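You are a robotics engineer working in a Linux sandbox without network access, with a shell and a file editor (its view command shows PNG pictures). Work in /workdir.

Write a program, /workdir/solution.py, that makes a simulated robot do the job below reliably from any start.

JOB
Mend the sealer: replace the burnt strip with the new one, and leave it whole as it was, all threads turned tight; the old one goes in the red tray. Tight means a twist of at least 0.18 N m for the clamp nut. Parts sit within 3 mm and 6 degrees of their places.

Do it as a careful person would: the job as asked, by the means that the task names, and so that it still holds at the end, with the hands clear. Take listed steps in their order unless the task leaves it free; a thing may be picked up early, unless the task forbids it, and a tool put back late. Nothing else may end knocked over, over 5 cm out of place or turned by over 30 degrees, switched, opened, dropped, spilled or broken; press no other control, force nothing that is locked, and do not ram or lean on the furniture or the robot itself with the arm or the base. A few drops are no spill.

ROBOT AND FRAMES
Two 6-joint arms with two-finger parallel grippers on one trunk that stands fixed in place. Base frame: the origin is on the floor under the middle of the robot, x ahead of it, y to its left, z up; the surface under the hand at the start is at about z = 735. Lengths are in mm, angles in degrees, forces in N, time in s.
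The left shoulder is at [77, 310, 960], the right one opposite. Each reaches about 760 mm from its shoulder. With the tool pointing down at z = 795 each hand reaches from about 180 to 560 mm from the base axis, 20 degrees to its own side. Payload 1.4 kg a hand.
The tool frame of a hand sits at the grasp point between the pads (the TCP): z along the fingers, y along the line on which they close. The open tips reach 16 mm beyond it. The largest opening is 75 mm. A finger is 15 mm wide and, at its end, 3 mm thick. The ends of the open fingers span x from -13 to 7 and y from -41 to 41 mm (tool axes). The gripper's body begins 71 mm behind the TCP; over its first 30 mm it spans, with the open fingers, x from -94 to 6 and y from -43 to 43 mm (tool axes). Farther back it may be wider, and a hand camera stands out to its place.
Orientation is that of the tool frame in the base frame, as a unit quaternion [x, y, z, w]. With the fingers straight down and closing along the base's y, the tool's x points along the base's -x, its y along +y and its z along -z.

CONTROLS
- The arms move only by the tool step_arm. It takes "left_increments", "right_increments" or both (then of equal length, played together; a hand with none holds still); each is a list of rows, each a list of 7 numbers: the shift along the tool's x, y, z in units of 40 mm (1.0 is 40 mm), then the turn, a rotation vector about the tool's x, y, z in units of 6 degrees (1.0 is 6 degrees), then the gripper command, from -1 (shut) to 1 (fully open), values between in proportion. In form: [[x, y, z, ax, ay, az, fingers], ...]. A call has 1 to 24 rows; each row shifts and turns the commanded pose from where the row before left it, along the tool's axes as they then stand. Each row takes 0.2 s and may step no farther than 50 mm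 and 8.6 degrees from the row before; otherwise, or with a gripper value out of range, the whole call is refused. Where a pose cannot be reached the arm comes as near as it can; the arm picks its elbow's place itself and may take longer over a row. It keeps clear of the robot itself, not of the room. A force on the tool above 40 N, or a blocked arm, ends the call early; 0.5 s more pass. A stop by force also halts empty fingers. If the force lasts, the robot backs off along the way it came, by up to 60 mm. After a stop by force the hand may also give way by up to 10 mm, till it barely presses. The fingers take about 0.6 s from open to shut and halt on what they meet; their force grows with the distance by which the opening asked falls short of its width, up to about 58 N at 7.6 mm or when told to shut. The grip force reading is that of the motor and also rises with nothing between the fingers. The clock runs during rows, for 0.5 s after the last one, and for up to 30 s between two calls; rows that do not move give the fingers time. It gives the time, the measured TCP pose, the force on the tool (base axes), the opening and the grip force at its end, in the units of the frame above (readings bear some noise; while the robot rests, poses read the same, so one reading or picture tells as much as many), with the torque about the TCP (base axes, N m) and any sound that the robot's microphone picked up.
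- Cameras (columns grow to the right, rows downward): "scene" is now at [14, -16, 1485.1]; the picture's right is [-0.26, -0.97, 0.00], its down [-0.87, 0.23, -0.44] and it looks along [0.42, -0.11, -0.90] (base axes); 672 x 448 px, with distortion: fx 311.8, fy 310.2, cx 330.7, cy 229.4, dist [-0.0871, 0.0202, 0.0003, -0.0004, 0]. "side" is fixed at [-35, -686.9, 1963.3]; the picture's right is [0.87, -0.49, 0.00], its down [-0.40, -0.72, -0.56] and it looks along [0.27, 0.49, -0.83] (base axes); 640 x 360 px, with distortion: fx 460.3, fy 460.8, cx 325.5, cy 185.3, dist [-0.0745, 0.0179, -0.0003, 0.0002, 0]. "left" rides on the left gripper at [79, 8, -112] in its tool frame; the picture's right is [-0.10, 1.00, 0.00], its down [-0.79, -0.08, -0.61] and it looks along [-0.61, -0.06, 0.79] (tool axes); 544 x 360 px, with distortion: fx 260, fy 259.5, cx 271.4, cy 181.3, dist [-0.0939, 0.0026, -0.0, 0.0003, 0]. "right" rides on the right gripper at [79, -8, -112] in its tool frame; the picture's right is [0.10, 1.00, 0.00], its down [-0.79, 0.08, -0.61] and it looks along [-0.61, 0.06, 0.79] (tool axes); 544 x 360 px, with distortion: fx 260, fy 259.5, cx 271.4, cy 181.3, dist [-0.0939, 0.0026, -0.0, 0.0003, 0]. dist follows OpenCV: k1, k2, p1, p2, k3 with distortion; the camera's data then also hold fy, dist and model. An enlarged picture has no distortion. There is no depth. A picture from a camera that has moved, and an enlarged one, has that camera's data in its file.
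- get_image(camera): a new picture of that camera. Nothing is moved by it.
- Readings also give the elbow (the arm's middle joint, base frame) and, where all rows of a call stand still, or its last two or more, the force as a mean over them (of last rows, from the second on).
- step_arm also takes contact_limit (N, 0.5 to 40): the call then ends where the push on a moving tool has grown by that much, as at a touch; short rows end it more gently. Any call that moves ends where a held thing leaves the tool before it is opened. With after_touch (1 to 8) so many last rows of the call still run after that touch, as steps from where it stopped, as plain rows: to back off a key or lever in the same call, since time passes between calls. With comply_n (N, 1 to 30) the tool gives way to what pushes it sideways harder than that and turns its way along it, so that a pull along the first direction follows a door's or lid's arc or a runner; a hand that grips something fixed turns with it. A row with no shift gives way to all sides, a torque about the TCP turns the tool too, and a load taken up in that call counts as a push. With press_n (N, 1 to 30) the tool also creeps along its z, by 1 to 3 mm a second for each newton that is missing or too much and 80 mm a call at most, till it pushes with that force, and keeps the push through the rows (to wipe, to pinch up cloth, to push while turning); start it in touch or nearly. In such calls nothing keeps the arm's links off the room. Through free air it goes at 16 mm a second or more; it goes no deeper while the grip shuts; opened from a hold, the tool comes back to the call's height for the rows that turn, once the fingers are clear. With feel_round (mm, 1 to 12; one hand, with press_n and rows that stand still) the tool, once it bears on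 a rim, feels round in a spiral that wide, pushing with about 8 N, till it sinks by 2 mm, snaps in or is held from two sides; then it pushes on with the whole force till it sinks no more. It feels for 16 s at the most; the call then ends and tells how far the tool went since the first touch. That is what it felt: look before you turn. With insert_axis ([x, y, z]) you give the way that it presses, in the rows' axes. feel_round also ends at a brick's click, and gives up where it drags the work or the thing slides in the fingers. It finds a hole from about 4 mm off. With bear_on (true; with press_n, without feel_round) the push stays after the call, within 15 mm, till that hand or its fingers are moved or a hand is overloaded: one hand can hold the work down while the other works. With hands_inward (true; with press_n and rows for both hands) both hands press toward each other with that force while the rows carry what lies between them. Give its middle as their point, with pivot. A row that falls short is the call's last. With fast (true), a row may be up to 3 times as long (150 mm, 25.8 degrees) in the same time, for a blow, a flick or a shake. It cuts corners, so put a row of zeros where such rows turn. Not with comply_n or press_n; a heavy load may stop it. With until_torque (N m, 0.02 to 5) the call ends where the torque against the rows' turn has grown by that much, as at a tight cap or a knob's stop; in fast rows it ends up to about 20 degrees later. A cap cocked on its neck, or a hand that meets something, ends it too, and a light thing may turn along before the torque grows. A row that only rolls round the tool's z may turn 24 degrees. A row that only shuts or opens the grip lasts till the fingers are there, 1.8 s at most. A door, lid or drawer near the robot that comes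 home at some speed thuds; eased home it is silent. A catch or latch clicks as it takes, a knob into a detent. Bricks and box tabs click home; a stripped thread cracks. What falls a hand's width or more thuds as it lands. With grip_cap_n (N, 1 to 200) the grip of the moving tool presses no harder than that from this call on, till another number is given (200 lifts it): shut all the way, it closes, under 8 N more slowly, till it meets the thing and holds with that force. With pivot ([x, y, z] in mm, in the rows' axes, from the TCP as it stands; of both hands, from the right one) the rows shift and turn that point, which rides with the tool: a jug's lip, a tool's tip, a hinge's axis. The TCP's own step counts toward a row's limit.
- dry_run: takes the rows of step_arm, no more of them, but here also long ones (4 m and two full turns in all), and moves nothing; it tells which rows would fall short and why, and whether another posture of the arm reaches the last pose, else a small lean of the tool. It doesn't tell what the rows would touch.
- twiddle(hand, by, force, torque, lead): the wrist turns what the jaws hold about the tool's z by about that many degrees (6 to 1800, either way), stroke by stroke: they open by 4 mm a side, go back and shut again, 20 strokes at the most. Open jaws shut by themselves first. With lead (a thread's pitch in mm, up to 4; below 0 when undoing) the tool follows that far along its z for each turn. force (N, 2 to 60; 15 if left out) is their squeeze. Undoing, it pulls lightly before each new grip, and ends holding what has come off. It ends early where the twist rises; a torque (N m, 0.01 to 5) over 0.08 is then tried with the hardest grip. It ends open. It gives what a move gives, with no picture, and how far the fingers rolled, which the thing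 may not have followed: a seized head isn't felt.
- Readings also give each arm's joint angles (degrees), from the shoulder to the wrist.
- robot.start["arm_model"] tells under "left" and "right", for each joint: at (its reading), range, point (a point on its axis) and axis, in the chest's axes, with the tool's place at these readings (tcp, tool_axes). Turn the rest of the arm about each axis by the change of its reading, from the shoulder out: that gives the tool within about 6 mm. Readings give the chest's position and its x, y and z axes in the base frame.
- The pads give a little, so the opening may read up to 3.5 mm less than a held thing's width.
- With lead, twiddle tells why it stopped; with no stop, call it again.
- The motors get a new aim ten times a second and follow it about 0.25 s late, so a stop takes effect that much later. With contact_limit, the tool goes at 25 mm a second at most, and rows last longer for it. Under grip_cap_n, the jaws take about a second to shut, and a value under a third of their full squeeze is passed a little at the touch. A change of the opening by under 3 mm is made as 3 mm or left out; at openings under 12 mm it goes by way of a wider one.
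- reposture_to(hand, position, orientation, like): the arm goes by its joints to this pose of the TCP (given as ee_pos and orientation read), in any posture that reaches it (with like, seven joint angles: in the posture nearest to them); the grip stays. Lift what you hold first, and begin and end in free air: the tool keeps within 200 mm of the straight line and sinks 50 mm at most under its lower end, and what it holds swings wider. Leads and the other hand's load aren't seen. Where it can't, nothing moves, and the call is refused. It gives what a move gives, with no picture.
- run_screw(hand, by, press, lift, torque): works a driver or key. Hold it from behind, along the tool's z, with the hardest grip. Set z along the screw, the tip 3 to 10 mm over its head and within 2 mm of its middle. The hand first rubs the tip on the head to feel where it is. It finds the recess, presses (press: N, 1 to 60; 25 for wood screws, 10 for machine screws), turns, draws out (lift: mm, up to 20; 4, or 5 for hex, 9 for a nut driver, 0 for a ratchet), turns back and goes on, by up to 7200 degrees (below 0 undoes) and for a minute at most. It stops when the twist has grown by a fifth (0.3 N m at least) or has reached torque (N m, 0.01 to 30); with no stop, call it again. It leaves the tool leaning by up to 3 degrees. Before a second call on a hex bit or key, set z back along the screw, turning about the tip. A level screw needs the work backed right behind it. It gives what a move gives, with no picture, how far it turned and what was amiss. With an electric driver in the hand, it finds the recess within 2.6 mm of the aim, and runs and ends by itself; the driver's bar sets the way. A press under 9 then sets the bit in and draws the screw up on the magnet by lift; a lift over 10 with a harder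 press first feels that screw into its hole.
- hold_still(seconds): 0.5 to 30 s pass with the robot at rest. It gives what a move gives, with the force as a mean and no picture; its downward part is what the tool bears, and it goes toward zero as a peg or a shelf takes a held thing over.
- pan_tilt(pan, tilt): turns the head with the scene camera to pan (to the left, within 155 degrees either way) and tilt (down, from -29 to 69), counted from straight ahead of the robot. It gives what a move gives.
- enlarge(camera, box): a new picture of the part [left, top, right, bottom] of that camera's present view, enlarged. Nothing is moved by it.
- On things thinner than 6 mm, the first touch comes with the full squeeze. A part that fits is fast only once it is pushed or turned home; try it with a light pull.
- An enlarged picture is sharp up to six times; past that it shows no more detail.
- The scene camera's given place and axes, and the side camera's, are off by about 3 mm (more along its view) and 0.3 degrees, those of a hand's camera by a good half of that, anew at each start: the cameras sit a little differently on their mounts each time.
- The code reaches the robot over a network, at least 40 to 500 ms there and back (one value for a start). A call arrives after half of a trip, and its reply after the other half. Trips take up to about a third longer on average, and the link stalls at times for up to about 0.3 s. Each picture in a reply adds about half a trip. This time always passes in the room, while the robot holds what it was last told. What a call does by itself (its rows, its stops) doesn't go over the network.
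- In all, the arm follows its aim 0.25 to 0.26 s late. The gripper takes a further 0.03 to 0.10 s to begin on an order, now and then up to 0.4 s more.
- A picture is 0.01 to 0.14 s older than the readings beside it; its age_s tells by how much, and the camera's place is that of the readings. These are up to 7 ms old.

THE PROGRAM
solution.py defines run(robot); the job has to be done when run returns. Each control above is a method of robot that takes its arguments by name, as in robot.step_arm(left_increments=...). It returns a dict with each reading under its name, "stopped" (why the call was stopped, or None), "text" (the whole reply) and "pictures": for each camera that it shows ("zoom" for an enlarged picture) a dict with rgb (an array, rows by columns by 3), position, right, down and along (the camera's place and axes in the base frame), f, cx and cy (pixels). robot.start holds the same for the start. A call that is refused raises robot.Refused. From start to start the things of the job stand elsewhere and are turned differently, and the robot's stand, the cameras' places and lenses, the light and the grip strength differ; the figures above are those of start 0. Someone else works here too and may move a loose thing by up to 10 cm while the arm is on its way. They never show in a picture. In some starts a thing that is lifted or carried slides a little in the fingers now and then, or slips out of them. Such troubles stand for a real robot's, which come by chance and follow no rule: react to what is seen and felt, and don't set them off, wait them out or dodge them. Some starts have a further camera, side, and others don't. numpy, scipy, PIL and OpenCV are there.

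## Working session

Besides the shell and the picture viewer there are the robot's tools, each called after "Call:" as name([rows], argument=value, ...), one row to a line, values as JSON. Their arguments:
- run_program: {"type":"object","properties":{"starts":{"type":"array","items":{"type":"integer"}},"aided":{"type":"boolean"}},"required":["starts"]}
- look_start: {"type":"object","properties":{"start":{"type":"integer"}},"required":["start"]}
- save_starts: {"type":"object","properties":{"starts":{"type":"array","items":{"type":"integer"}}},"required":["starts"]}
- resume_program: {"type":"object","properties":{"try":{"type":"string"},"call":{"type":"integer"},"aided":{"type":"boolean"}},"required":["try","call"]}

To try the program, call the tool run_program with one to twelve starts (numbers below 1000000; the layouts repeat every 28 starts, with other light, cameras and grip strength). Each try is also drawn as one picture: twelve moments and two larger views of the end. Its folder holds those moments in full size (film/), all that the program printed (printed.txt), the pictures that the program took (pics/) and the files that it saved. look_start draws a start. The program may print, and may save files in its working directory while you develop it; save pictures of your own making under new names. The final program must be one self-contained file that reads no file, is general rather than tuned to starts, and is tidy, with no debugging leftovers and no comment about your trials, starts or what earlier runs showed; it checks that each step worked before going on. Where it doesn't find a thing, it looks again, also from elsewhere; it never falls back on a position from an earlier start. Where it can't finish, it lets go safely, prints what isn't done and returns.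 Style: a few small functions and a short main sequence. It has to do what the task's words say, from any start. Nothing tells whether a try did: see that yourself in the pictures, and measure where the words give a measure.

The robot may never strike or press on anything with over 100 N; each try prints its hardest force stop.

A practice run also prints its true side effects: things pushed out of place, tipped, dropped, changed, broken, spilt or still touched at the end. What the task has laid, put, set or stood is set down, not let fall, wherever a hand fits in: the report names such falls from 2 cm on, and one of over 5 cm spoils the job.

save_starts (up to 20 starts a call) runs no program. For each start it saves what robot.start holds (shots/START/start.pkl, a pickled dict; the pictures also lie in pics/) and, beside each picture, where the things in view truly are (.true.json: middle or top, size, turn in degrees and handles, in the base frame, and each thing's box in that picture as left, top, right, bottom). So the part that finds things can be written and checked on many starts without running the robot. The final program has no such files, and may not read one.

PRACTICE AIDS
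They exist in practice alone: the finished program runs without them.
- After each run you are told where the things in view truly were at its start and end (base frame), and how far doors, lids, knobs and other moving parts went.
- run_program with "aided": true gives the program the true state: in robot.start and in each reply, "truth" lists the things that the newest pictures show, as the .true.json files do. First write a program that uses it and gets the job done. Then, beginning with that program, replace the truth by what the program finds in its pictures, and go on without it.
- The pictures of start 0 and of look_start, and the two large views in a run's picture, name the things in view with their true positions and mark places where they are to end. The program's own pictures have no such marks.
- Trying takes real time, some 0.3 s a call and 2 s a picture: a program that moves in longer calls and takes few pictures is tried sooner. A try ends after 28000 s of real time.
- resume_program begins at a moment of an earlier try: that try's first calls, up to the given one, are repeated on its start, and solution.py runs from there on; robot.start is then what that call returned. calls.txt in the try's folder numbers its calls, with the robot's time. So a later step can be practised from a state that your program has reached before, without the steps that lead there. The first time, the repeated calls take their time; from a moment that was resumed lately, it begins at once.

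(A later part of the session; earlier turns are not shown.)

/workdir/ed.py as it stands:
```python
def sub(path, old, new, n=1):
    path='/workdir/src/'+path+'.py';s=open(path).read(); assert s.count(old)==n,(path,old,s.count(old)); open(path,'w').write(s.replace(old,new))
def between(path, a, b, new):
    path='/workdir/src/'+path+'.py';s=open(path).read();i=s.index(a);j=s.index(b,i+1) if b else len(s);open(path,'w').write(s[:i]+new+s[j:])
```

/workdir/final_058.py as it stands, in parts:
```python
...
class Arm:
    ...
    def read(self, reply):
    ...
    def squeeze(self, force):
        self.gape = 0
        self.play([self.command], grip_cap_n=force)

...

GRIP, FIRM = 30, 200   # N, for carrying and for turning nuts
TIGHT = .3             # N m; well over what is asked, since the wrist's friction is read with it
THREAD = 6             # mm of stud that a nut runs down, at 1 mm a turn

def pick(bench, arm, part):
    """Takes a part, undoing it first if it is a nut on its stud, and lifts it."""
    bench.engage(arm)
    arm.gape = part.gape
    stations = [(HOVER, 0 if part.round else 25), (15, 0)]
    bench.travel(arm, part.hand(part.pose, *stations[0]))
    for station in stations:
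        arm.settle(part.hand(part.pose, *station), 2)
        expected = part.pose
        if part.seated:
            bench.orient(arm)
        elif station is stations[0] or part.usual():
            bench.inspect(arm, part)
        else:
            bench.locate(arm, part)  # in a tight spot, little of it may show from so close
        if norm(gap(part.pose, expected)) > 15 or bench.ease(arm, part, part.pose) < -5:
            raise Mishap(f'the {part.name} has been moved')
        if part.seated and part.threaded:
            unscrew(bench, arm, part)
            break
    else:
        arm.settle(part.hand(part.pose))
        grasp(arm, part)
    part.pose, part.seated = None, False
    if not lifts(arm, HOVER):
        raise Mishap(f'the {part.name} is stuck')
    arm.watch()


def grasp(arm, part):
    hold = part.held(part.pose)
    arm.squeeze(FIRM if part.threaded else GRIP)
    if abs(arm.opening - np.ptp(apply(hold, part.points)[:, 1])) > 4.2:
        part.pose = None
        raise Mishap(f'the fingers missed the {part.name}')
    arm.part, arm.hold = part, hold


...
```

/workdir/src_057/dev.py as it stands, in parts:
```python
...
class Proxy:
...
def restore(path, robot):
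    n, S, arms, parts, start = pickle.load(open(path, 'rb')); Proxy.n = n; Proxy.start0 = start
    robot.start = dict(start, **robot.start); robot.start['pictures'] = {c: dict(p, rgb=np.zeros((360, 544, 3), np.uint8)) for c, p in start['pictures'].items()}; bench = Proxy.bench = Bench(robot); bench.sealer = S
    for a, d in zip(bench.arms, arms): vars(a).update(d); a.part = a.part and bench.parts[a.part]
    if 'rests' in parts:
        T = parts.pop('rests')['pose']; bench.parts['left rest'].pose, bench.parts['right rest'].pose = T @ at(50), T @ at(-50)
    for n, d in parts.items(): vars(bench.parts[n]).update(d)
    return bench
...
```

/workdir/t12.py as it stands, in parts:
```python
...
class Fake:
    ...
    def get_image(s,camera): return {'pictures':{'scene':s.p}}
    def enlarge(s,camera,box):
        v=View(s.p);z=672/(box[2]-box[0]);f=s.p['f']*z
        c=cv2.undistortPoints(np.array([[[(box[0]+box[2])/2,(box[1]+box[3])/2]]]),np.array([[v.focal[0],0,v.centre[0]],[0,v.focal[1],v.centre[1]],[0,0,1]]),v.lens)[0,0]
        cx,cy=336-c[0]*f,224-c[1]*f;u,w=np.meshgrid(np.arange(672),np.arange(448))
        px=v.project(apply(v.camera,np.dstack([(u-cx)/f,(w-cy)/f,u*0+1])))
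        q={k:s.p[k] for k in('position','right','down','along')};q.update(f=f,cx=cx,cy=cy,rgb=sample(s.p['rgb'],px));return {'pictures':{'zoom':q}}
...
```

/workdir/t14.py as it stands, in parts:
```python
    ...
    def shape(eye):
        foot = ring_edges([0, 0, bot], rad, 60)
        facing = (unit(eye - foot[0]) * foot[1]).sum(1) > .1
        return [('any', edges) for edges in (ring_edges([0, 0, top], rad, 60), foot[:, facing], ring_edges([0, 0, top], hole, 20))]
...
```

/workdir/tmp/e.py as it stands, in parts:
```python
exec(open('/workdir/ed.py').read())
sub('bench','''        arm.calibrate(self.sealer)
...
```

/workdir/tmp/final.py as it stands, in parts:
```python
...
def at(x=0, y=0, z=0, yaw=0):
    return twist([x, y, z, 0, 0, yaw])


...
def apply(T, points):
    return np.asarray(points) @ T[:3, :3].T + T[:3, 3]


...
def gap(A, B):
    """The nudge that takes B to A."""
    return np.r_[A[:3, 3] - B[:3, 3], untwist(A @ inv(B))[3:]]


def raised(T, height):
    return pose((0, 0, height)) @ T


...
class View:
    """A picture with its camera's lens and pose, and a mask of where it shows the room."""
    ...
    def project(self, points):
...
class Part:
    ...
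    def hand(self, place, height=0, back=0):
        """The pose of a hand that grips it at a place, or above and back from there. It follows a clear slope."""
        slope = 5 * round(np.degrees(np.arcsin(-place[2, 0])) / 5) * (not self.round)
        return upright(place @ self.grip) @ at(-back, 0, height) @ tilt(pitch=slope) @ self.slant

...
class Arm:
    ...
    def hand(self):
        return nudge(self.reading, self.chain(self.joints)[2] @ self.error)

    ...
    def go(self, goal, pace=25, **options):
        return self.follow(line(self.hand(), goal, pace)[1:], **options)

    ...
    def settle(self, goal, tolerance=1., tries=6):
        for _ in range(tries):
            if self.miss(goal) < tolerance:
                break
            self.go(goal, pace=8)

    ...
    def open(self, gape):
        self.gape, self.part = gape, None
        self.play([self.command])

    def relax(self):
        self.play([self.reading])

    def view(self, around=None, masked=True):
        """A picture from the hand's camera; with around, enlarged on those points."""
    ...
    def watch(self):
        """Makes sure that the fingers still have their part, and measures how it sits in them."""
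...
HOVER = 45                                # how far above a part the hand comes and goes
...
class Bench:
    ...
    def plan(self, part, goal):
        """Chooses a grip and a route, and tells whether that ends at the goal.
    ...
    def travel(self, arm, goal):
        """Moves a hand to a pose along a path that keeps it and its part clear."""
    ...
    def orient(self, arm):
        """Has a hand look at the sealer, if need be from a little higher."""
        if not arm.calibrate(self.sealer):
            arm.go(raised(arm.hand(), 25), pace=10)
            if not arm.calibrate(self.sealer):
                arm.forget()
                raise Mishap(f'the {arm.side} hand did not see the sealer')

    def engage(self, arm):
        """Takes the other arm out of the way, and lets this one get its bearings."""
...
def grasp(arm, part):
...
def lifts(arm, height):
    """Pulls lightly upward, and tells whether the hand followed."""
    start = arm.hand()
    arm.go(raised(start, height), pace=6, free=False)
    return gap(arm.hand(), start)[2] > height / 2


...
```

View /workdir/tmp/a.png

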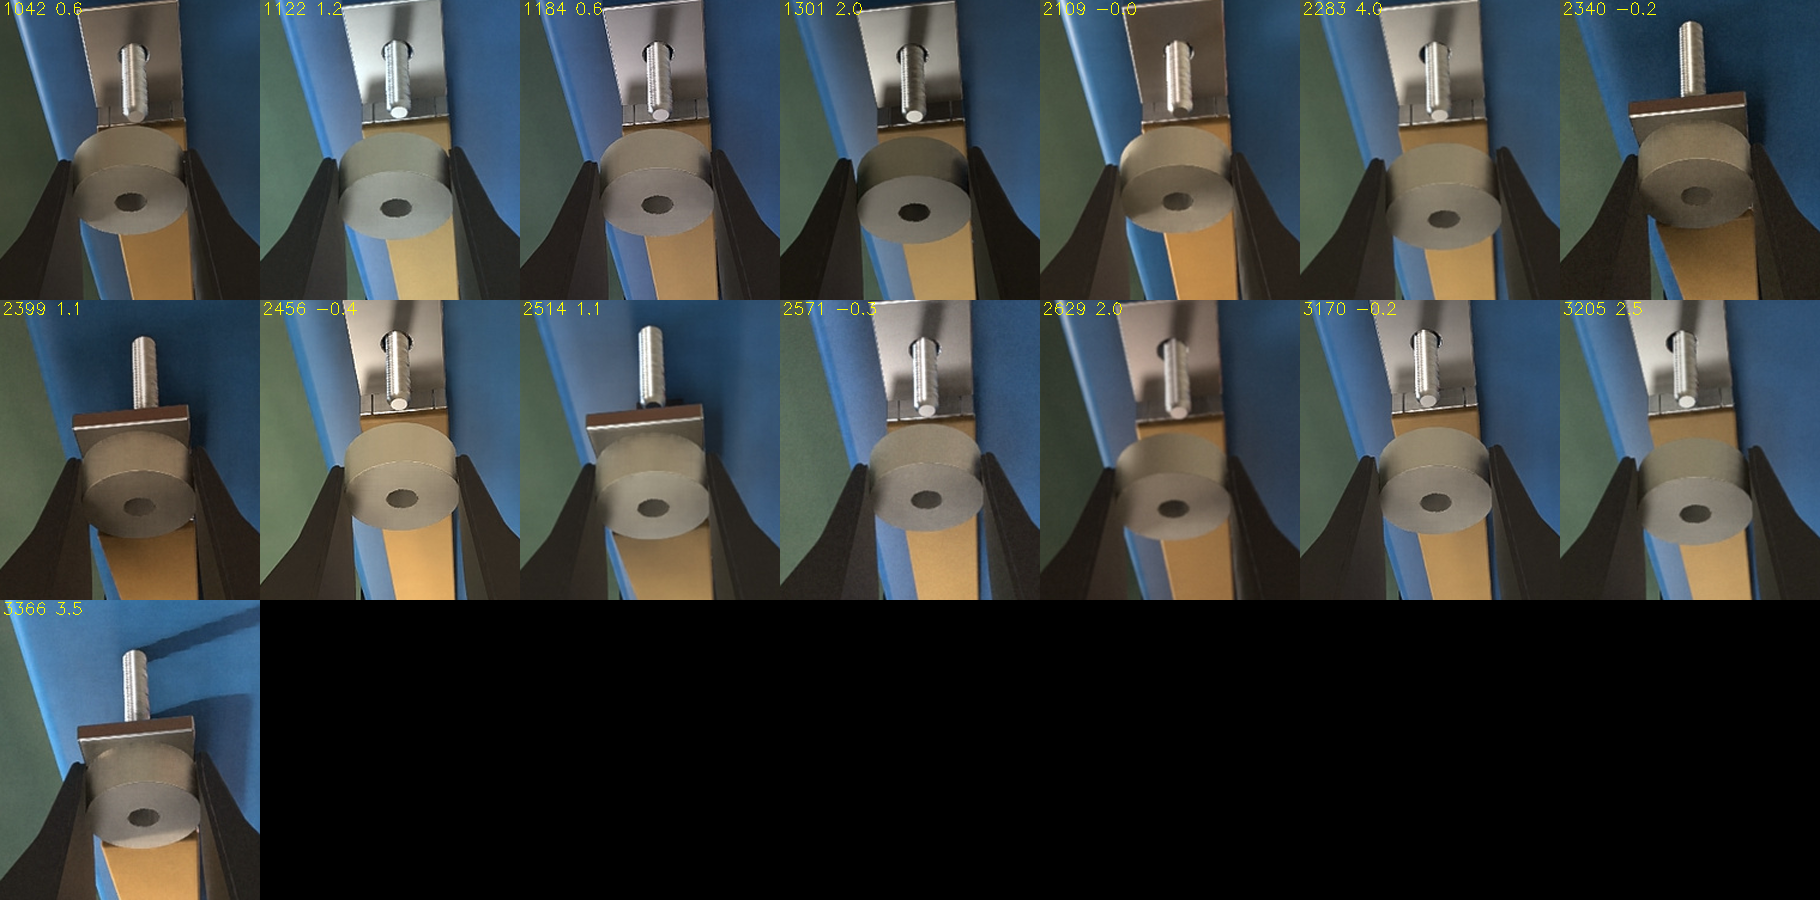

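```bash
cd /workdir && grep -n CHECKPOINT runs/049_start2340/log.txt | head -6; grep -A14 "MOVE left collar mat" runs/049_start2340/log.txt | cut -c1-160; cat cdrop.txt | head -50; cat build.py; cat runs/049_start2340/pics/000_scene.json; ls runs/049_start2340/pics | head -12
```

```text
15:[19 29] CHECKPOINT stroke call 19
20:[26 42] CHECKPOINT stroke call 26
25:[33 56] CHECKPOINT stroke call 33
30:[40 70] CHECKPOINT stroke call 40
35:[47 83] CHECKPOINT stroke call 47
40:[54 96] CHECKPOINT stroke call 54
[249 423] MOVE left collar mat left [ -0.63 120.  ] -90 0 [-61.05 199.68] 0 True 0.0 [0. 0.]
[250 428]    settle 0 [-1.27 -0.75 -2.46  0.19  0.55 -0.4 ]
[251 428]    look [ 0.35  1.18 -0.22 -0.05 -0.28  0.08] tip [  0.99 121.93  55.75] sd [0.19 0.25 0.28]
[253 431]    settle 2 [ 1.8  -0.82  0.56 -0.13 -0.52  0.21]
[254 431]    look [ 0.78  1.19  0.04  0.01 -0.08  0.16] tip [ -1.65 122.01  22.99] sd [0.17 0.22 0.27]
[257 433]    settle 3 [-0.43 -0.75 -0.15 -0.    0.06  0.07]
[258 435]    squeeze 25.0
[259 437]    pull [ 0.6  -1.48 37.65] [ 1.4 -1.  -2. ] 25.0
[260 437]    hold [-1.78  0.   -0.16 -0.27  0.55  0.  ] 
[260 437] CHECKPOINT picked call 260
[262 442]    look [-1.02 -2.54  0.81 -0.18 -0.19 -0.52] tip [-62.42 194.61  -9.93] sd [0.56 0.83 0.55]
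[263 442]    hold [-2.17  0.06  0.13  0.11  0.77 -0.  ] 
[265 444]    down [ 0.76 -0.76  1.46 -0.1   0.12 -0.05] [-1.5  0.5  5.3]
[270 448]    look [ 0.09  0.26 -0.63  0.06  0.31  0.03] tip [-54.51 197.54  -7.79] sd [0.55 0.81 0.53]
[271 448]    found left collar [-59.   197.99 -58.  ] 0 0 1 False 
def run(robot):
    robot=Proxy(robot);bench=restore('/workdir/runs/RUN/ck_CALL.pkl',robot);part=bench.parts['NAME'];todo=list(PLAN)
    def drop(bench,arm,place):
        f,h=todo.pop(0);part.upset=True
        goal=raised(place,HOVER)@inv(arm.hold);path=min(bench.paths(arm,goal),key=lambda p:round(p[0]))[1]
        if f>=1: bench.travel(arm,goal);bench.orient(arm);arm.watch();arm.settle(raised(place,h)@inv(arm.hold));way=[arm.hand()]*2
        else: k=max(2,int(f*(len(path)-1)));arm.follow(path[1:k]);way=path[k:k+2]
        arm.part=None;orig=robot.step_arm
        def step(**kw):
            for r in kw[arm.side+'_increments']: r[6]=.1
            return orig(**kw)
        robot.step_arm=step;arm.follow(way);del robot.step_arm
        arm.gape=41;log('DROPPED',f,h,gap(arm.hand()@arm.hold,bench.sealer)[:3]);part.pose=None;let_go(bench,arm)
    globals()['fasten']=drop
    try:
        while todo: move(bench,part.name,'seat')
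        move(bench,part.name,'mat')
    except Exception:
        import traceback; log('CRASH', traceback.format_exc()[-200:])
import sys
src=''.join(open(f'/workdir/src/{f}.py').read() for f in('geom','dev','vision','things','arm','bench','work'))
main=sys.stdin.read()
open('/workdir/solution.py','w').write(src+'\n'+main);compile(src+'\n'+main,'s','exec');print('built',(src+main).count('\n'))
{"position": [22.6, -4.5, 1491.8], "right": [-0.0661, -0.9978, 0.0], "down": [-0.8471, 0.0561, -0.5285], "along": [0.5273, -0.0349, -0.8489], "f": 286.6, "cx": 330.7, "cy": 229.4, "fy": 285.1, "dist": [-0.0871, 0.0202, 0.0003, -0.0004, 0], "model": "radial", "age_s": 0.105}000_left.json
000_left.png
000_right.json
000_right.png
000_scene.json
000_scene.png
000_side.json
000_side.png
005_scene.json
005_scene.png
006_zoom.json
006_zoom.png
```

```bash
cd /workdir && grep -n "CHECKPOINT moved" runs/049_start2340/log.txt | head -3; cat > tab.txt <<'E'
def run(robot):
    robot=Proxy(robot);bench=restore('/workdir/runs/049_start2340/ck_249.pkl',robot);part=bench.parts['left collar']
    def shots(tag):
        w=View(robot.get_image(camera='scene')['pictures']['scene']);u=w.project(apply(bench.sealer,[[0,105,15]]))[0]
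        a=robot.enlarge(camera='scene',box=[int(u[0]-42),int(u[1]-28),int(u[0]+42),int(u[1]+28)])['pictures']['zoom']['rgb']
        b=arm.view(apply(arm.hand(),[[0,-22,0],[0,22,0],[15,0,-15]]),masked=False).rgb.astype(np.uint8)
        b=cv2.resize(b,(a.shape[1],a.shape[0]));cv2.imwrite(tag+'.png',np.hstack([a,b])[...,::-1])
    try:
        arm,part.pose,place,final=bench.plan(part,None);bench.engage(arm);arm.gape=part.gape
        bench.travel(arm,part.hand(part.pose,HOVER))
        for k,(dx,dz) in enumerate([(0,0),(0,0),(0,2.5),(2,0),(-2,0),(0,-2)]):
            for h in (HOVER,15)[k>0:]:
                arm.settle(part.hand(part.pose,h),2);bench.orient(arm)
            goal=part.hand(part.pose,dz,-dx);arm.settle(goal);log('TRY',k,dx,dz,gap(arm.hand(),goal))
            grasp(arm,part);shots(f'g{k}');arm.watch()
            lifts(arm,14);shots(f'l{k}');arm.watch()
            arm.go(raised(goal,-1),pace=5,free=False);arm.relax();arm.open(part.gape);arm.go(raised(goal,15),pace=8)
    except Exception:
        import traceback; log('CRASH', traceback.format_exc()[-400:])
E
python3 build.py < tab.txt
```

```text
90:[129 220] CHECKPOINT moved right nut call 129
182:[249 423] CHECKPOINT moved left nut call 249
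198:[271 448] CHECKPOINT moved left collar call 271
built 1479
```

Call:
resume_program(try="049_start2340", call=249)

```text
start 2340: the program ran to its end; ended at 493 s after 115 calls; force stops 0; side effects: none; picture: runs/059_start2340/film.png
truly, at the start (base frame, mm): new strip middle [360.0, -320.0, 759.0], turned -90.0 degrees; strip cover middle [495.0, -50.0, 811.0], turned -90.0 degrees; clamp collar middle [495.0, 70.0, 813.0], turned -90.0 degrees; clamp collar middle [495.0, -170.0, 813.0], turned -90.0 degrees; clamp nut middle [495.0, 70.0, 826.0], turned -90.0 degrees; clamp nut middle [495.0, -170.0, 826.0], turned -90.0 degrees; red tray top [465.0, 280.0, 750.0], turned -90.0 degrees; scrap tray middle [465.0, 280.0, 759.0], turned -90.0 degrees; green work board middle [445.0, -50.0, 744.0], turned -90.0 degrees; bag sealer middle [512.0, -50.0, 810.0], turned -90.0 degrees
truly, at the end (base frame, mm): new strip middle [360.0, -320.0, 759.0], turned -90.0 degrees; strip cover middle [494.0, -49.0, 811.0], turned -90.0 degrees; clamp collar middle [494.0, 70.0, 813.0], turned -93.0 degrees; clamp collar middle [494.0, -169.0, 813.0], turned -90.0 degrees; clamp nut middle [495.0, 151.0, 753.0], turned -66.0 degrees; clamp nut middle [496.0, -250.0, 753.0], turned -16.0 degrees; red tray top [465.0, 280.0, 750.0], turned -90.0 degrees; bag sealer middle [512.0, -50.0, 810.0], turned -90.0 degrees; green work board middle [445.0, -50.0, 744.0], turned -90.0 degrees; scrap tray middle [465.0, 280.0, 759.0], turned -90.0 degrees; sealer leaflet middle [720.0, -50.0, 868.0], turned -90.0 degrees
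```

```bash
cd /workdir && cp final_058.py solution.py; grep -E 'TRY|squeeze|pull|hold|CRASH' runs/059_start2340/log.txt | cut -c1-150; python3 - <<'E'
import cv2,numpy as np
rows=[]
for k in range(6):
    ims=[cv2.imread(f'runs/059_start2340/{t}{k}.png') for t in 'gl']
    if ims[0] is None or ims[1] is None: break
    r=np.hstack(ims);r=cv2.resize(r,(1880,int(r.shape[0]*1880/r.shape[1])),interpolation=cv2.INTER_AREA);cv2.putText(r,str(k),(4,20),0,.7,(0,255,255),2);rows.append(r)
cv2.imwrite('tmp/a.png',np.vstack(rows))
E
```

```text
[257 433] TRY 0 0 0 [ 0.81  0.37  0.53  0.05 -0.07 -0.06]
[258 435]    squeeze 25.0
[262 435]    hold [-0.49  0.04 -0.43 -0.66  0.12  0.  ] 
[263 437]    pull [-0.71 -0.06  9.25] [-0.8 -0.3 -1.8] 25.0
[267 437]    hold [-0.53 -0.03 -0.44 -0.36  0.34 -0.  ] 
[275 444] TRY 1 0 0 [-0.87 -0.1  -1.17  0.02  0.09  0.11]
[276 445]    squeeze 25.0
[280 445]    hold [-0.08  0.02  0.62 -0.38  0.31  0.  ] 
[281 447]    pull [ 0.6  -0.07  9.88] [-3.   1.1 -1.5] 25.0
[285 447]    hold [-0.27 -0.04  0.75 -0.22  0.35  0.  ] 
[291 452] TRY 2 0 2.5 [-0.31 -0.51  1.39 -0.16  0.05 -0.03]
[292 454]    squeeze 25.0
[296 454]    hold [-0.49  0.03 -2.62 -0.24  0.33  0.  ] 
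[297 455]    pull [ 0.8  -0.27 13.21] [-1.8 -0.1 -2.3] 25.0
[301 455]    hold [-0.72  0.01 -2.57 -0.15  0.64  0.  ] 
[310 463] TRY 3 2 0 [-0.4   0.64 -0.83  0.02  0.08 -0.05]
[311 464]    squeeze 25.0
[315 464]    hold [-0.4   0.04 -0.01 -0.33  0.27  0.  ] 
[316 466]    pull [-0.7   0.47  8.72] [-1.1 -0.7 -2.6] 25.0
[320 466]    hold [-0.3  -0.03 -0.13 -0.3   0.43  0.  ] 
[329 474] TRY 4 -2 0 [-0.45 -0.85  0.42 -0.04 -0.17 -0.04]
[330 475]    squeeze 25.1
[334 475]    hold [ 2.58  0.08 -0.84 -0.11  0.36  0.  ] 
[335 477]    pull [-0.4   0.01 10.45] [ 1.3 -0.6 -2.3] 25.1
[339 477]    hold [ 2.41  0.04 -0.76 -0.19  0.44  0.  ] 
[350 486] TRY 5 0 -2 [ 0.36  0.33 -0.35 -0.1  -0.27  0.03]
[351 488]    squeeze 25.0
[355 488]    hold [ 1.79  0.04  1.63 -0.   -0.24  0.  ] 
[356 489]    pull [-0.38  0.43  9.22] [-0.6  0.1 -1.2] 25.0
[360 489]    hold [1.9  0.01 1.46 0.01 0.11 0.  ] 
```

View /workdir/tmp/a.png

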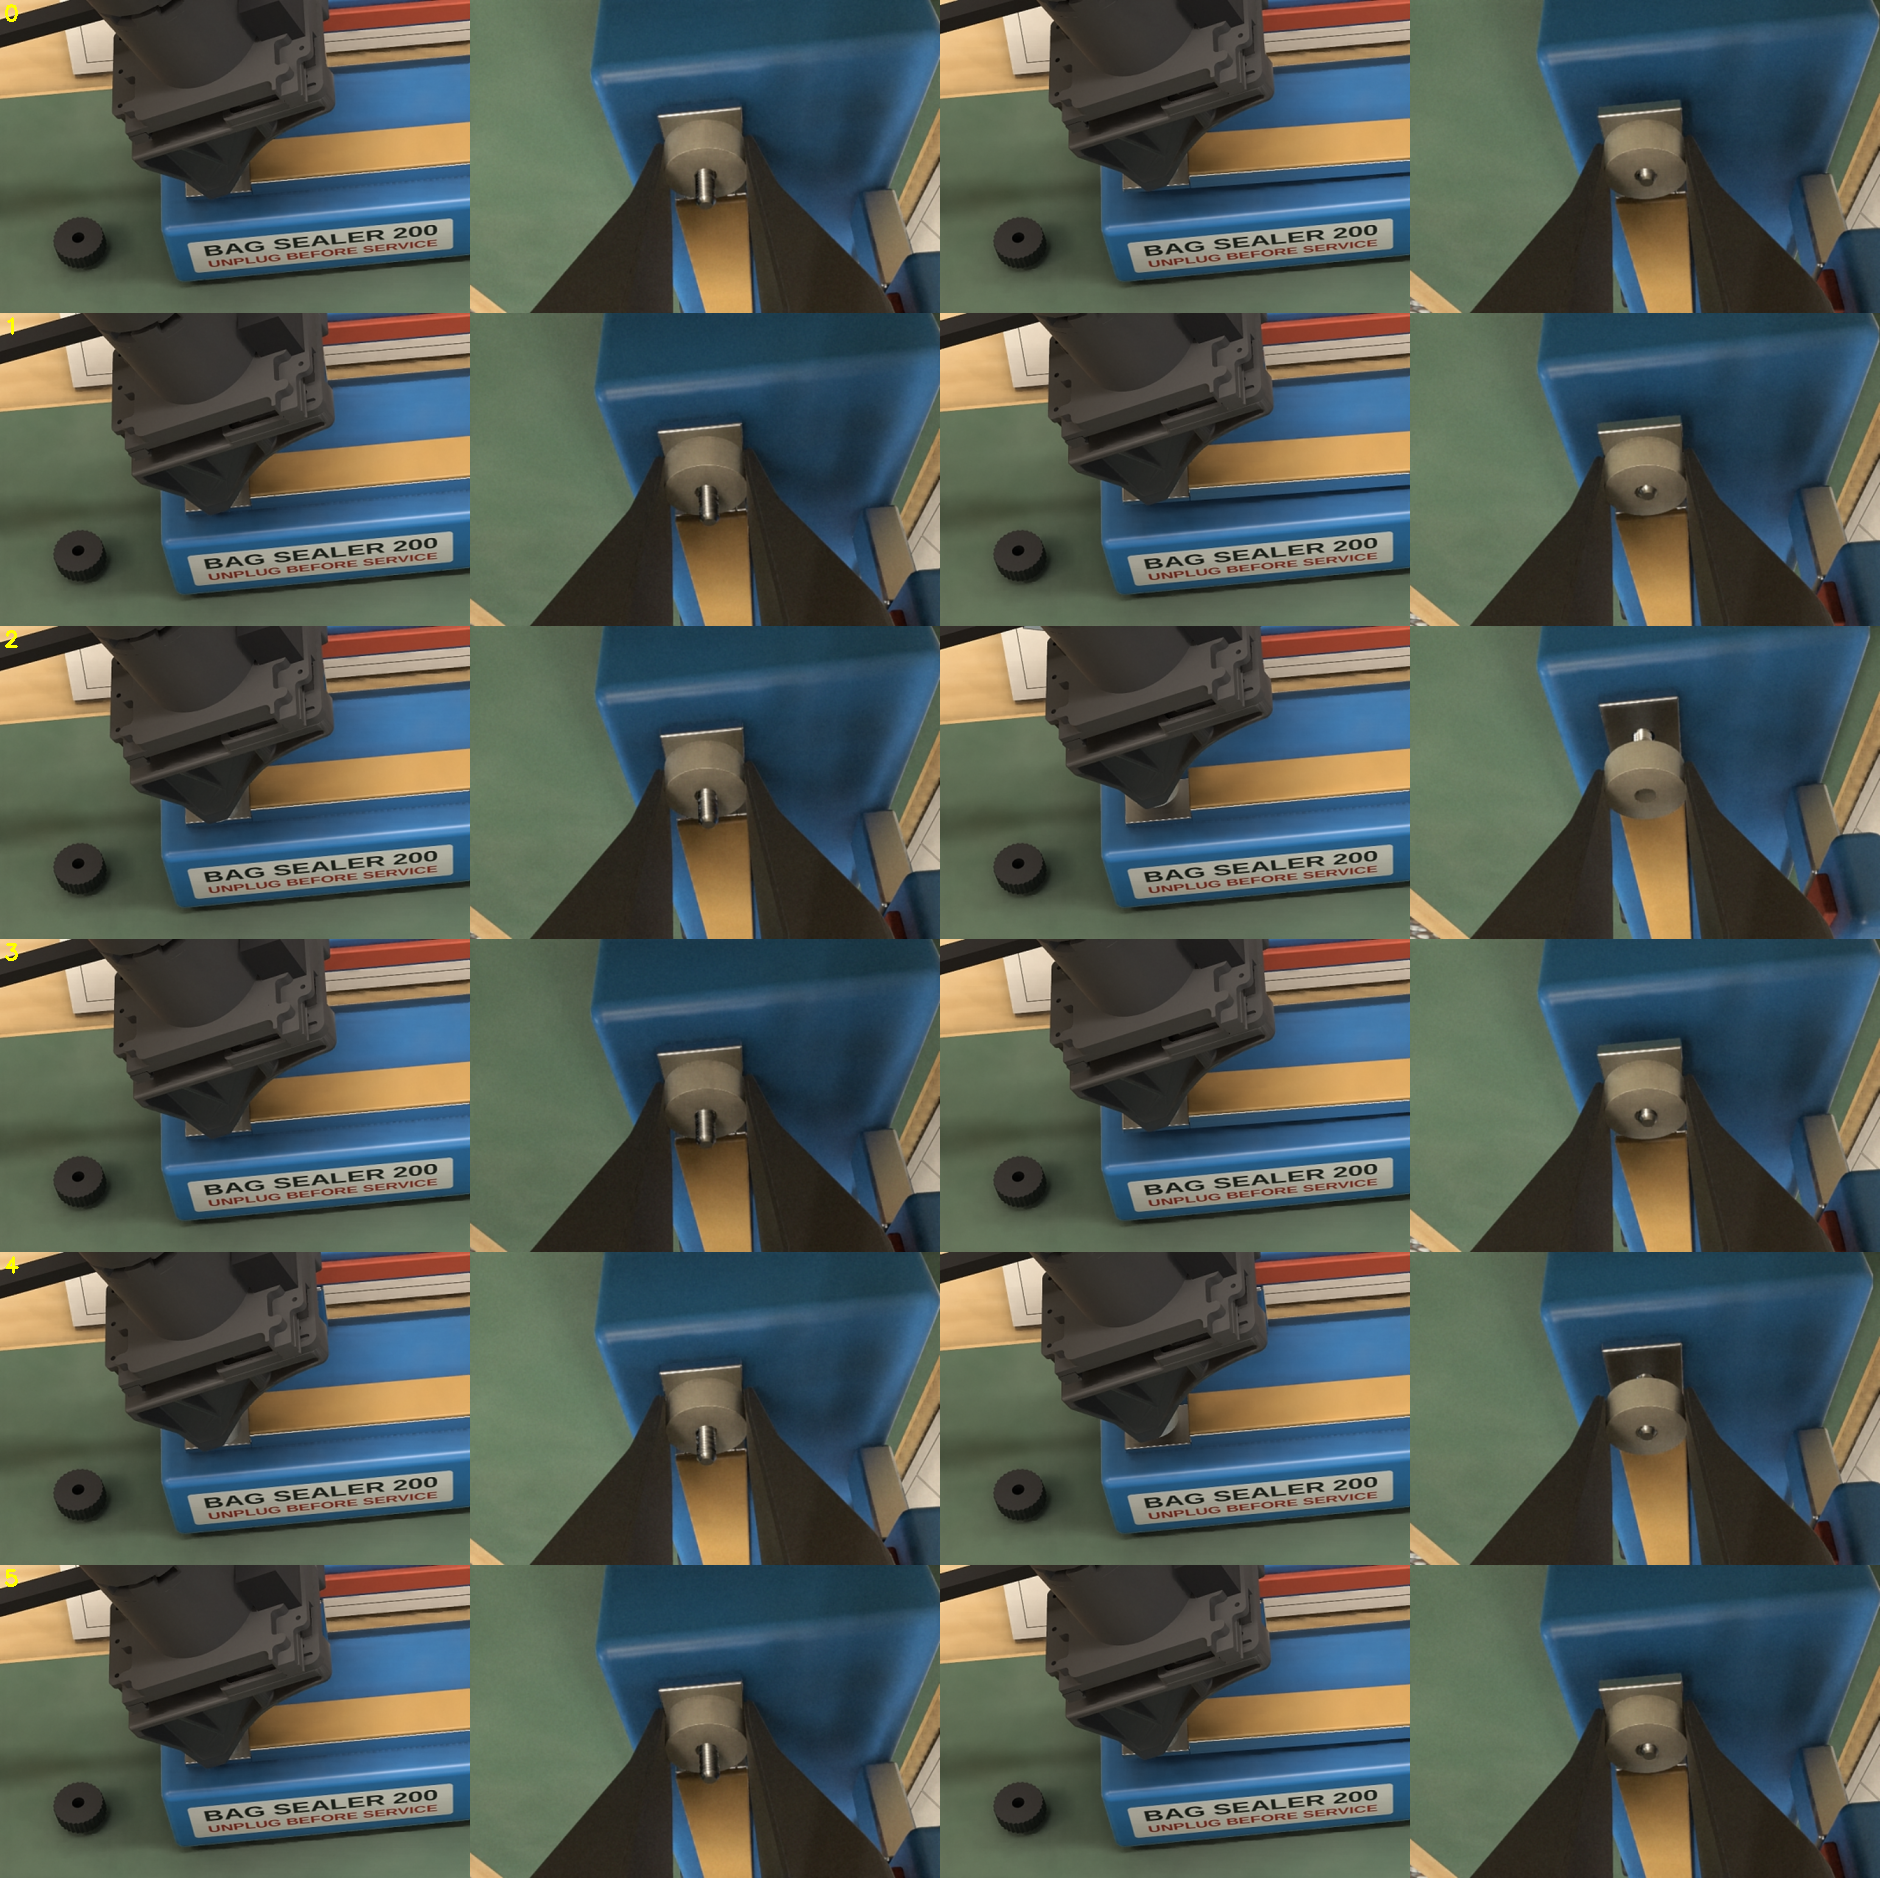

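```bash
cd /workdir && cat > tab.txt <<'E'
def run(robot):
    robot=Proxy(robot);bench=restore('/workdir/runs/RUN/ck_CALL.pkl',robot);part=bench.parts['left collar'];ims=[]
    try:
        arm,part.pose,place,final=bench.plan(part,None);bench.engage(arm);arm.gape=part.gape;part.grip=at(z=4.5)
        bench.travel(arm,part.hand(part.pose,HOVER))
        for k,(dx,dz,force) in enumerate(TRIALS):
            for h in (HOVER,15)[k>0:]:
                arm.settle(part.hand(part.pose,h),2);bench.orient(arm)
            goal=part.hand(part.pose,dz,-dx);arm.settle(goal,.7);globals()['GRIP']=force
            grasp(arm,part);lifts(arm,14);arm.watch();h=arm.hold[:3,3]+[0,0,4.5]
            b=cv2.resize(arm.view(apply(arm.hand(),[[0,-22,0],[0,22,0],[15,0,-15]]),masked=False).rgb.astype(np.uint8),(544,360))[60:260,190:370,::-1].copy()
            cv2.putText(b,'%.1f %.1f F%d o%.1f'%(h[0],h[2],force,arm.opening),(2,14),0,.5,(0,255,255),1);ims.append(b)
            arm.go(raised(goal,-1),pace=5,free=False);arm.relax();arm.open(part.gape);arm.go(raised(goal,15),pace=8)
    except Exception:
        import traceback; log('CRASH', traceback.format_exc()[-400:])
    ims+=[ims[0]*0]*(-len(ims)%10);cv2.imwrite('tab.png',np.vstack([np.hstack(ims[i:i+10]) for i in range(0,len(ims),10)]))
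E
sed -e 's/RUN/049_start2340/; s/CALL/249/; s/TRIALS/[(0,0,30),(0,0,15),(0,0,8),(0,-1.5,15),(0,-1.5,8),(0,1,30),(0,1.5,30),(0,2,30),(2,2,30),(3,3,30),(-2,0,30),(-3,0,30),(-3,-1,30),(-3,-2,30),(-4,-2,30),(-2,1.5,30),(-2,1.5,15),(0,-3,30),(2,0,15),(0,0,30)]/' tab.txt | python3 build.py
```

```text
built 1476
```

Call:
resume_program(try="049_start2340", call=249)

```text
start 2340: the program ran to its end; ended at 664 s after 298 calls; force stops 0; side effects: none; picture: runs/060_start2340/film.png
truly, at the start (base frame, mm): new strip middle [360.0, -320.0, 759.0], turned -90.0 degrees; strip cover middle [495.0, -50.0, 811.0], turned -90.0 degrees; clamp collar middle [495.0, 70.0, 813.0], turned -90.0 degrees; clamp collar middle [495.0, -170.0, 813.0], turned -90.0 degrees; clamp nut middle [495.0, 70.0, 826.0], turned -90.0 degrees; clamp nut middle [495.0, -170.0, 826.0], turned -90.0 degrees; red tray top [465.0, 280.0, 750.0], turned -90.0 degrees; scrap tray middle [465.0, 280.0, 759.0], turned -90.0 degrees; green work board middle [445.0, -50.0, 744.0], turned -90.0 degrees; bag sealer middle [512.0, -50.0, 810.0], turned -90.0 degrees
truly, at the end (base frame, mm): new strip middle [360.0, -320.0, 759.0], turned -90.0 degrees; strip cover middle [494.0, -49.0, 811.0], turned -90.0 degrees; clamp collar middle [494.0, 71.0, 813.0], turned -82.0 degrees; clamp collar middle [494.0, -169.0, 813.0], turned -90.0 degrees; clamp nut middle [495.0, 151.0, 753.0], turned -66.0 degrees; clamp nut middle [496.0, -250.0, 753.0], turned -16.0 degrees; red tray top [465.0, 280.0, 750.0], turned -90.0 degrees; bag sealer middle [512.0, -50.0, 810.0], turned -90.0 degrees; green work board middle [445.0, -50.0, 744.0], turned -90.0 degrees; scrap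 tray middle [465.0, 280.0, 759.0], turned -90.0 degrees; sealer leaflet middle [720.0, -50.0, 868.0], turned -90.0 degrees
```

```bash
cd /workdir && cp final_058.py solution.py; d=$(ls -d runs/*_start2340 | tail -1); echo $d; grep -E 'CRASH' -A6 $d/log.txt; cp $d/tab.png tmp/a.png
```

```text
runs/060_start2340
```

View /workdir/tmp/a.png

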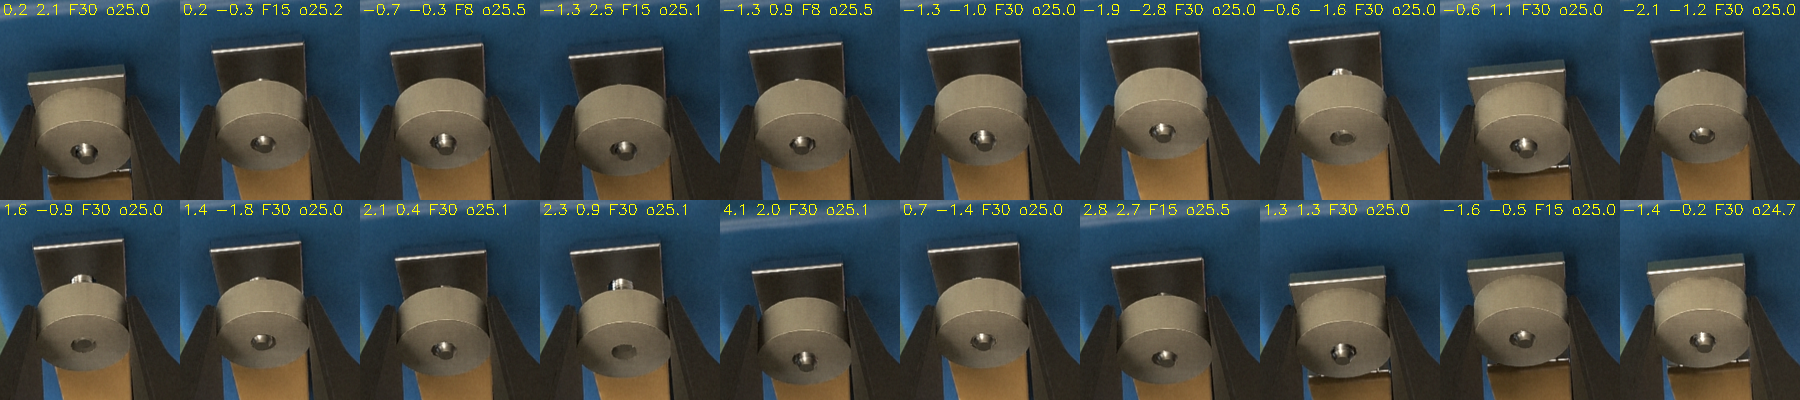

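```bash
cd /workdir && python3 - <<'E'
exec(open('/workdir/ed.py').read())
sub('work',"GRIP, FIRM = 30, 200   # N, for carrying and for turning nuts\nTIGHT = .3             # N m; well over what is asked, since the wrist's friction is read with it\nTHREAD = 6             # mm",
"LIGHT, GRIP, FIRM = 12, 30, 200  # N, for drawing collars off, for carrying and for turning nuts\nTIGHT = .3                       # N m; well over what is asked, since the wrist's friction is read with it\nTHREAD = 6                       # mm")
sub('work',"""        arm.settle(part.hand(part.pose))
        grasp(arm, part)
""","""        on_tab = part.seated and part.round  # a deep, hard grip on a collar pinches the cover's tab too
        arm.settle(part.hand(part.pose, 1.5 * on_tab))
        grasp(arm, part, LIGHT if on_tab else GRIP)
""")
sub('work',"def grasp(arm, part):","def grasp(arm, part, force=GRIP):")
sub('work',"arm.squeeze(FIRM if part.threaded else GRIP)","arm.squeeze(FIRM if part.threaded else force)")
E
diff -r src_057 src
sed -i "s/;globals()\['GRIP'\]=force//; s/grasp(arm,part);/grasp(arm,part,force);/; s/arm.settle(goal,.7)/arm.settle(goal)/" tab.txt
for r in 049_start2514 057_start3366; do grep "CHECKPOINT moved left nut" runs/$r/log.txt; done
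sed -e 's/RUN/049_start2340/; s/CALL/249/; s/TRIALS/[(0,1.5,12)]*14+[(0,0,30)]*6/' tab.txt | python3 build.py
```

```text
diff -r src_057/work.py src/work.py
4,6c4,6
< GRIP, FIRM = 30, 200   # N, for carrying and for turning nuts
< TIGHT = .3             # N m; well over what is asked, since the wrist's friction is read with it
< THREAD = 6             # mm of stud that a nut runs down, at 1 mm a turn
---
> LIGHT, GRIP, FIRM = 12, 30, 200  # N, for drawing collars off, for carrying and for turning nuts
> TIGHT = .3                       # N m; well over what is asked, since the wrist's friction is read with it
> THREAD = 6                       # mm of stud that a nut runs down, at 1 mm a turn
30,31c30,32
<         arm.settle(part.hand(part.pose))
<         grasp(arm, part)
---
>         on_tab = part.seated and part.round  # a deep, hard grip on a collar pinches the cover's tab too
>         arm.settle(part.hand(part.pose, 1.5 * on_tab))
>         grasp(arm, part, LIGHT if on_tab else GRIP)
38c39
< def grasp(arm, part):
---
> def grasp(arm, part, force=GRIP):
40c41
<     arm.squeeze(FIRM if part.threaded else GRIP)
---
>     arm.squeeze(FIRM if part.threaded else force)
[237 481] CHECKPOINT moved left nut call 237
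[699 1178] CHECKPOINT moved left nut call 699
[268 540] CHECKPOINT moved left nut call 268
[721 1259] CHECKPOINT moved left nut call 721
built 1477
```

Call:
resume_program(try="049_start2340", call=249)

```text
start 2340: the program ran to its end; ended at 626 s after 246 calls; force stops 0; side effects: none; picture: runs/061_start2340/film.png
truly, at the start (base frame, mm): new strip middle [360.0, -320.0, 759.0], turned -90.0 degrees; strip cover middle [495.0, -50.0, 811.0], turned -90.0 degrees; clamp collar middle [495.0, 70.0, 813.0], turned -90.0 degrees; clamp collar middle [495.0, -170.0, 813.0], turned -90.0 degrees; clamp nut middle [495.0, 70.0, 826.0], turned -90.0 degrees; clamp nut middle [495.0, -170.0, 826.0], turned -90.0 degrees; red tray top [465.0, 280.0, 750.0], turned -90.0 degrees; scrap tray middle [465.0, 280.0, 759.0], turned -90.0 degrees; green work board middle [445.0, -50.0, 744.0], turned -90.0 degrees; bag sealer middle [512.0, -50.0, 810.0], turned -90.0 degrees
truly, at the end (base frame, mm): new strip middle [360.0, -320.0, 759.0], turned -90.0 degrees; strip cover middle [495.0, -49.0, 811.0], turned -90.0 degrees; clamp collar middle [495.0, 70.0, 813.0], turned -79.0 degrees; clamp collar middle [495.0, -170.0, 813.0], turned -90.0 degrees; clamp nut middle [495.0, 151.0, 753.0], turned -66.0 degrees; clamp nut middle [496.0, -250.0, 753.0], turned -16.0 degrees; red tray top [465.0, 280.0, 750.0], turned -90.0 degrees; bag sealer middle [512.0, -50.0, 810.0], turned -90.0 degrees; green work board middle [445.0, -50.0, 744.0], turned -90.0 degrees; scrap tray middle [465.0, 280.0, 759.0], turned -90.0 degrees; sealer leaflet middle [720.0, -50.0, 868.0], turned -90.0 degrees
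```

```bash
cd /workdir && sed -e 's/RUN/049_start2514/; s/CALL/237/; s/TRIALS/[(0,1.5,12)]*14+[(0,0,30)]*6/' tab.txt | python3 build.py
```

```text
built 1477
```

Call:
resume_program(try="049_start2514", call=237)

```text
start 2514: the program ran to its end; ended at 746 s after 240 calls; force stops 0; side effects: none; picture: runs/062_start2514/film.png
truly, at the start (base frame, mm): new strip middle [360.0, -270.0, 759.0], turned -90.0 degrees; strip cover middle [495.0, 0.0, 811.0], turned -90.0 degrees; clamp collar middle [495.0, 120.0, 813.0], turned -90.0 degrees; clamp collar middle [495.0, -120.0, 813.0], turned -90.0 degrees; clamp nut middle [495.0, 120.0, 826.0], turned -90.0 degrees; clamp nut middle [495.0, -120.0, 826.0], turned -90.0 degrees; red tray top [465.0, 330.0, 750.0], turned -90.0 degrees; green work board middle [445.0, 0.0, 744.0], turned -90.0 degrees; bag sealer middle [512.0, 0.0, 810.0], turned -90.0 degrees; scrap tray middle [465.0, 330.0, 759.0], turned -90.0 degrees
truly, at the end (base frame, mm): new strip middle [360.0, -270.0, 759.0], turned -90.0 degrees; strip cover middle [494.0, -1.0, 811.0], turned -90.0 degrees; clamp collar middle [494.0, 119.0, 813.0], turned -68.0 degrees; clamp collar middle [494.0, -121.0, 813.0], turned 59.0 degrees; clamp nut middle [494.0, 197.0, 753.0], turned -2.0 degrees; clamp nut middle [497.0, -201.0, 753.0], turned 165.0 degrees; red tray top [465.0, 330.0, 750.0], turned -90.0 degrees; bag sealer middle [512.0, 0.0, 810.0], turned -90.0 degrees; green work board middle [445.0, 0.0, 744.0], turned -90.0 degrees; scrap tray middle [465.0, 330.0, 759.0], turned -90.0 degrees; sealer leaflet middle [720.0, 0.0, 868.0], turned -90.0 degrees
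```

```bash
cd /workdir && sed -e 's/RUN/057_start3366/; s/CALL/268/; s/TRIALS/[(0,1.5,12)]*14+[(0,0,30)]*6/' tab.txt | python3 build.py
```

```text
built 1477
```

Call:
resume_program(try="057_start3366", call=268)

```text
start 3366: the program ran to its end; ended at 875 s after 263 calls; force stops 0; side effects: none; picture: runs/063_start3366/film.png
truly, at the start (base frame, mm): new strip middle [360.0, -370.0, 759.0], turned -90.0 degrees; strip cover middle [495.0, -100.0, 811.0], turned -90.0 degrees; clamp collar middle [495.0, 20.0, 813.0], turned -90.0 degrees; clamp collar middle [495.0, -220.0, 813.0], turned -90.0 degrees; clamp nut middle [495.0, 20.0, 826.0], turned -90.0 degrees; clamp nut middle [495.0, -220.0, 826.0], turned -90.0 degrees; red tray top [465.0, 230.0, 750.0], turned -90.0 degrees; green work board middle [445.0, -100.0, 744.0], turned -90.0 degrees; bag sealer middle [512.0, -100.0, 810.0], turned -90.0 degrees; scrap tray middle [465.0, 230.0, 759.0], turned -90.0 degrees; sealer leaflet middle [720.0, -100.0, 868.0], turned -90.0 degrees
truly, at the end (base frame, mm): new strip middle [360.0, -370.0, 759.0], turned -90.0 degrees; strip cover middle [495.0, -100.0, 811.0], turned -90.0 degrees; clamp collar middle [495.0, 20.0, 813.0], turned -68.0 degrees; clamp collar middle [495.0, -220.0, 813.0], turned -90.0 degrees; clamp nut middle [495.0, 98.0, 753.0], turned -110.0 degrees; clamp nut middle [494.0, -300.0, 753.0], turned -16.0 degrees; red tray top [465.0, 230.0, 750.0], turned -90.0 degrees; bag sealer middle [512.0, -100.0, 810.0], turned -90.0 degrees; green work board middle [445.0, -100.0, 744.0], turned -90.0 degrees; scrap tray middle [465.0, 230.0, 759.0], turned -90.0 degrees; sealer leaflet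 middle [720.0, -100.0, 868.0], turned -90.0 degrees
```

```bash
cd /workdir && cp final_058.py solution.py; grep -A6 CRASH runs/06[123]_*/log.txt; python3 -c "
import cv2,glob,numpy as np
fs=sorted(glob.glob('runs/06[123]_*/tab.png'));print(fs);cv2.imwrite('tmp/a.png',np.vstack([cv2.imread(f) for f in fs]))"
```

```text
['runs/061_start2340/tab.png', 'runs/062_start2514/tab.png', 'runs/063_start3366/tab.png']
```

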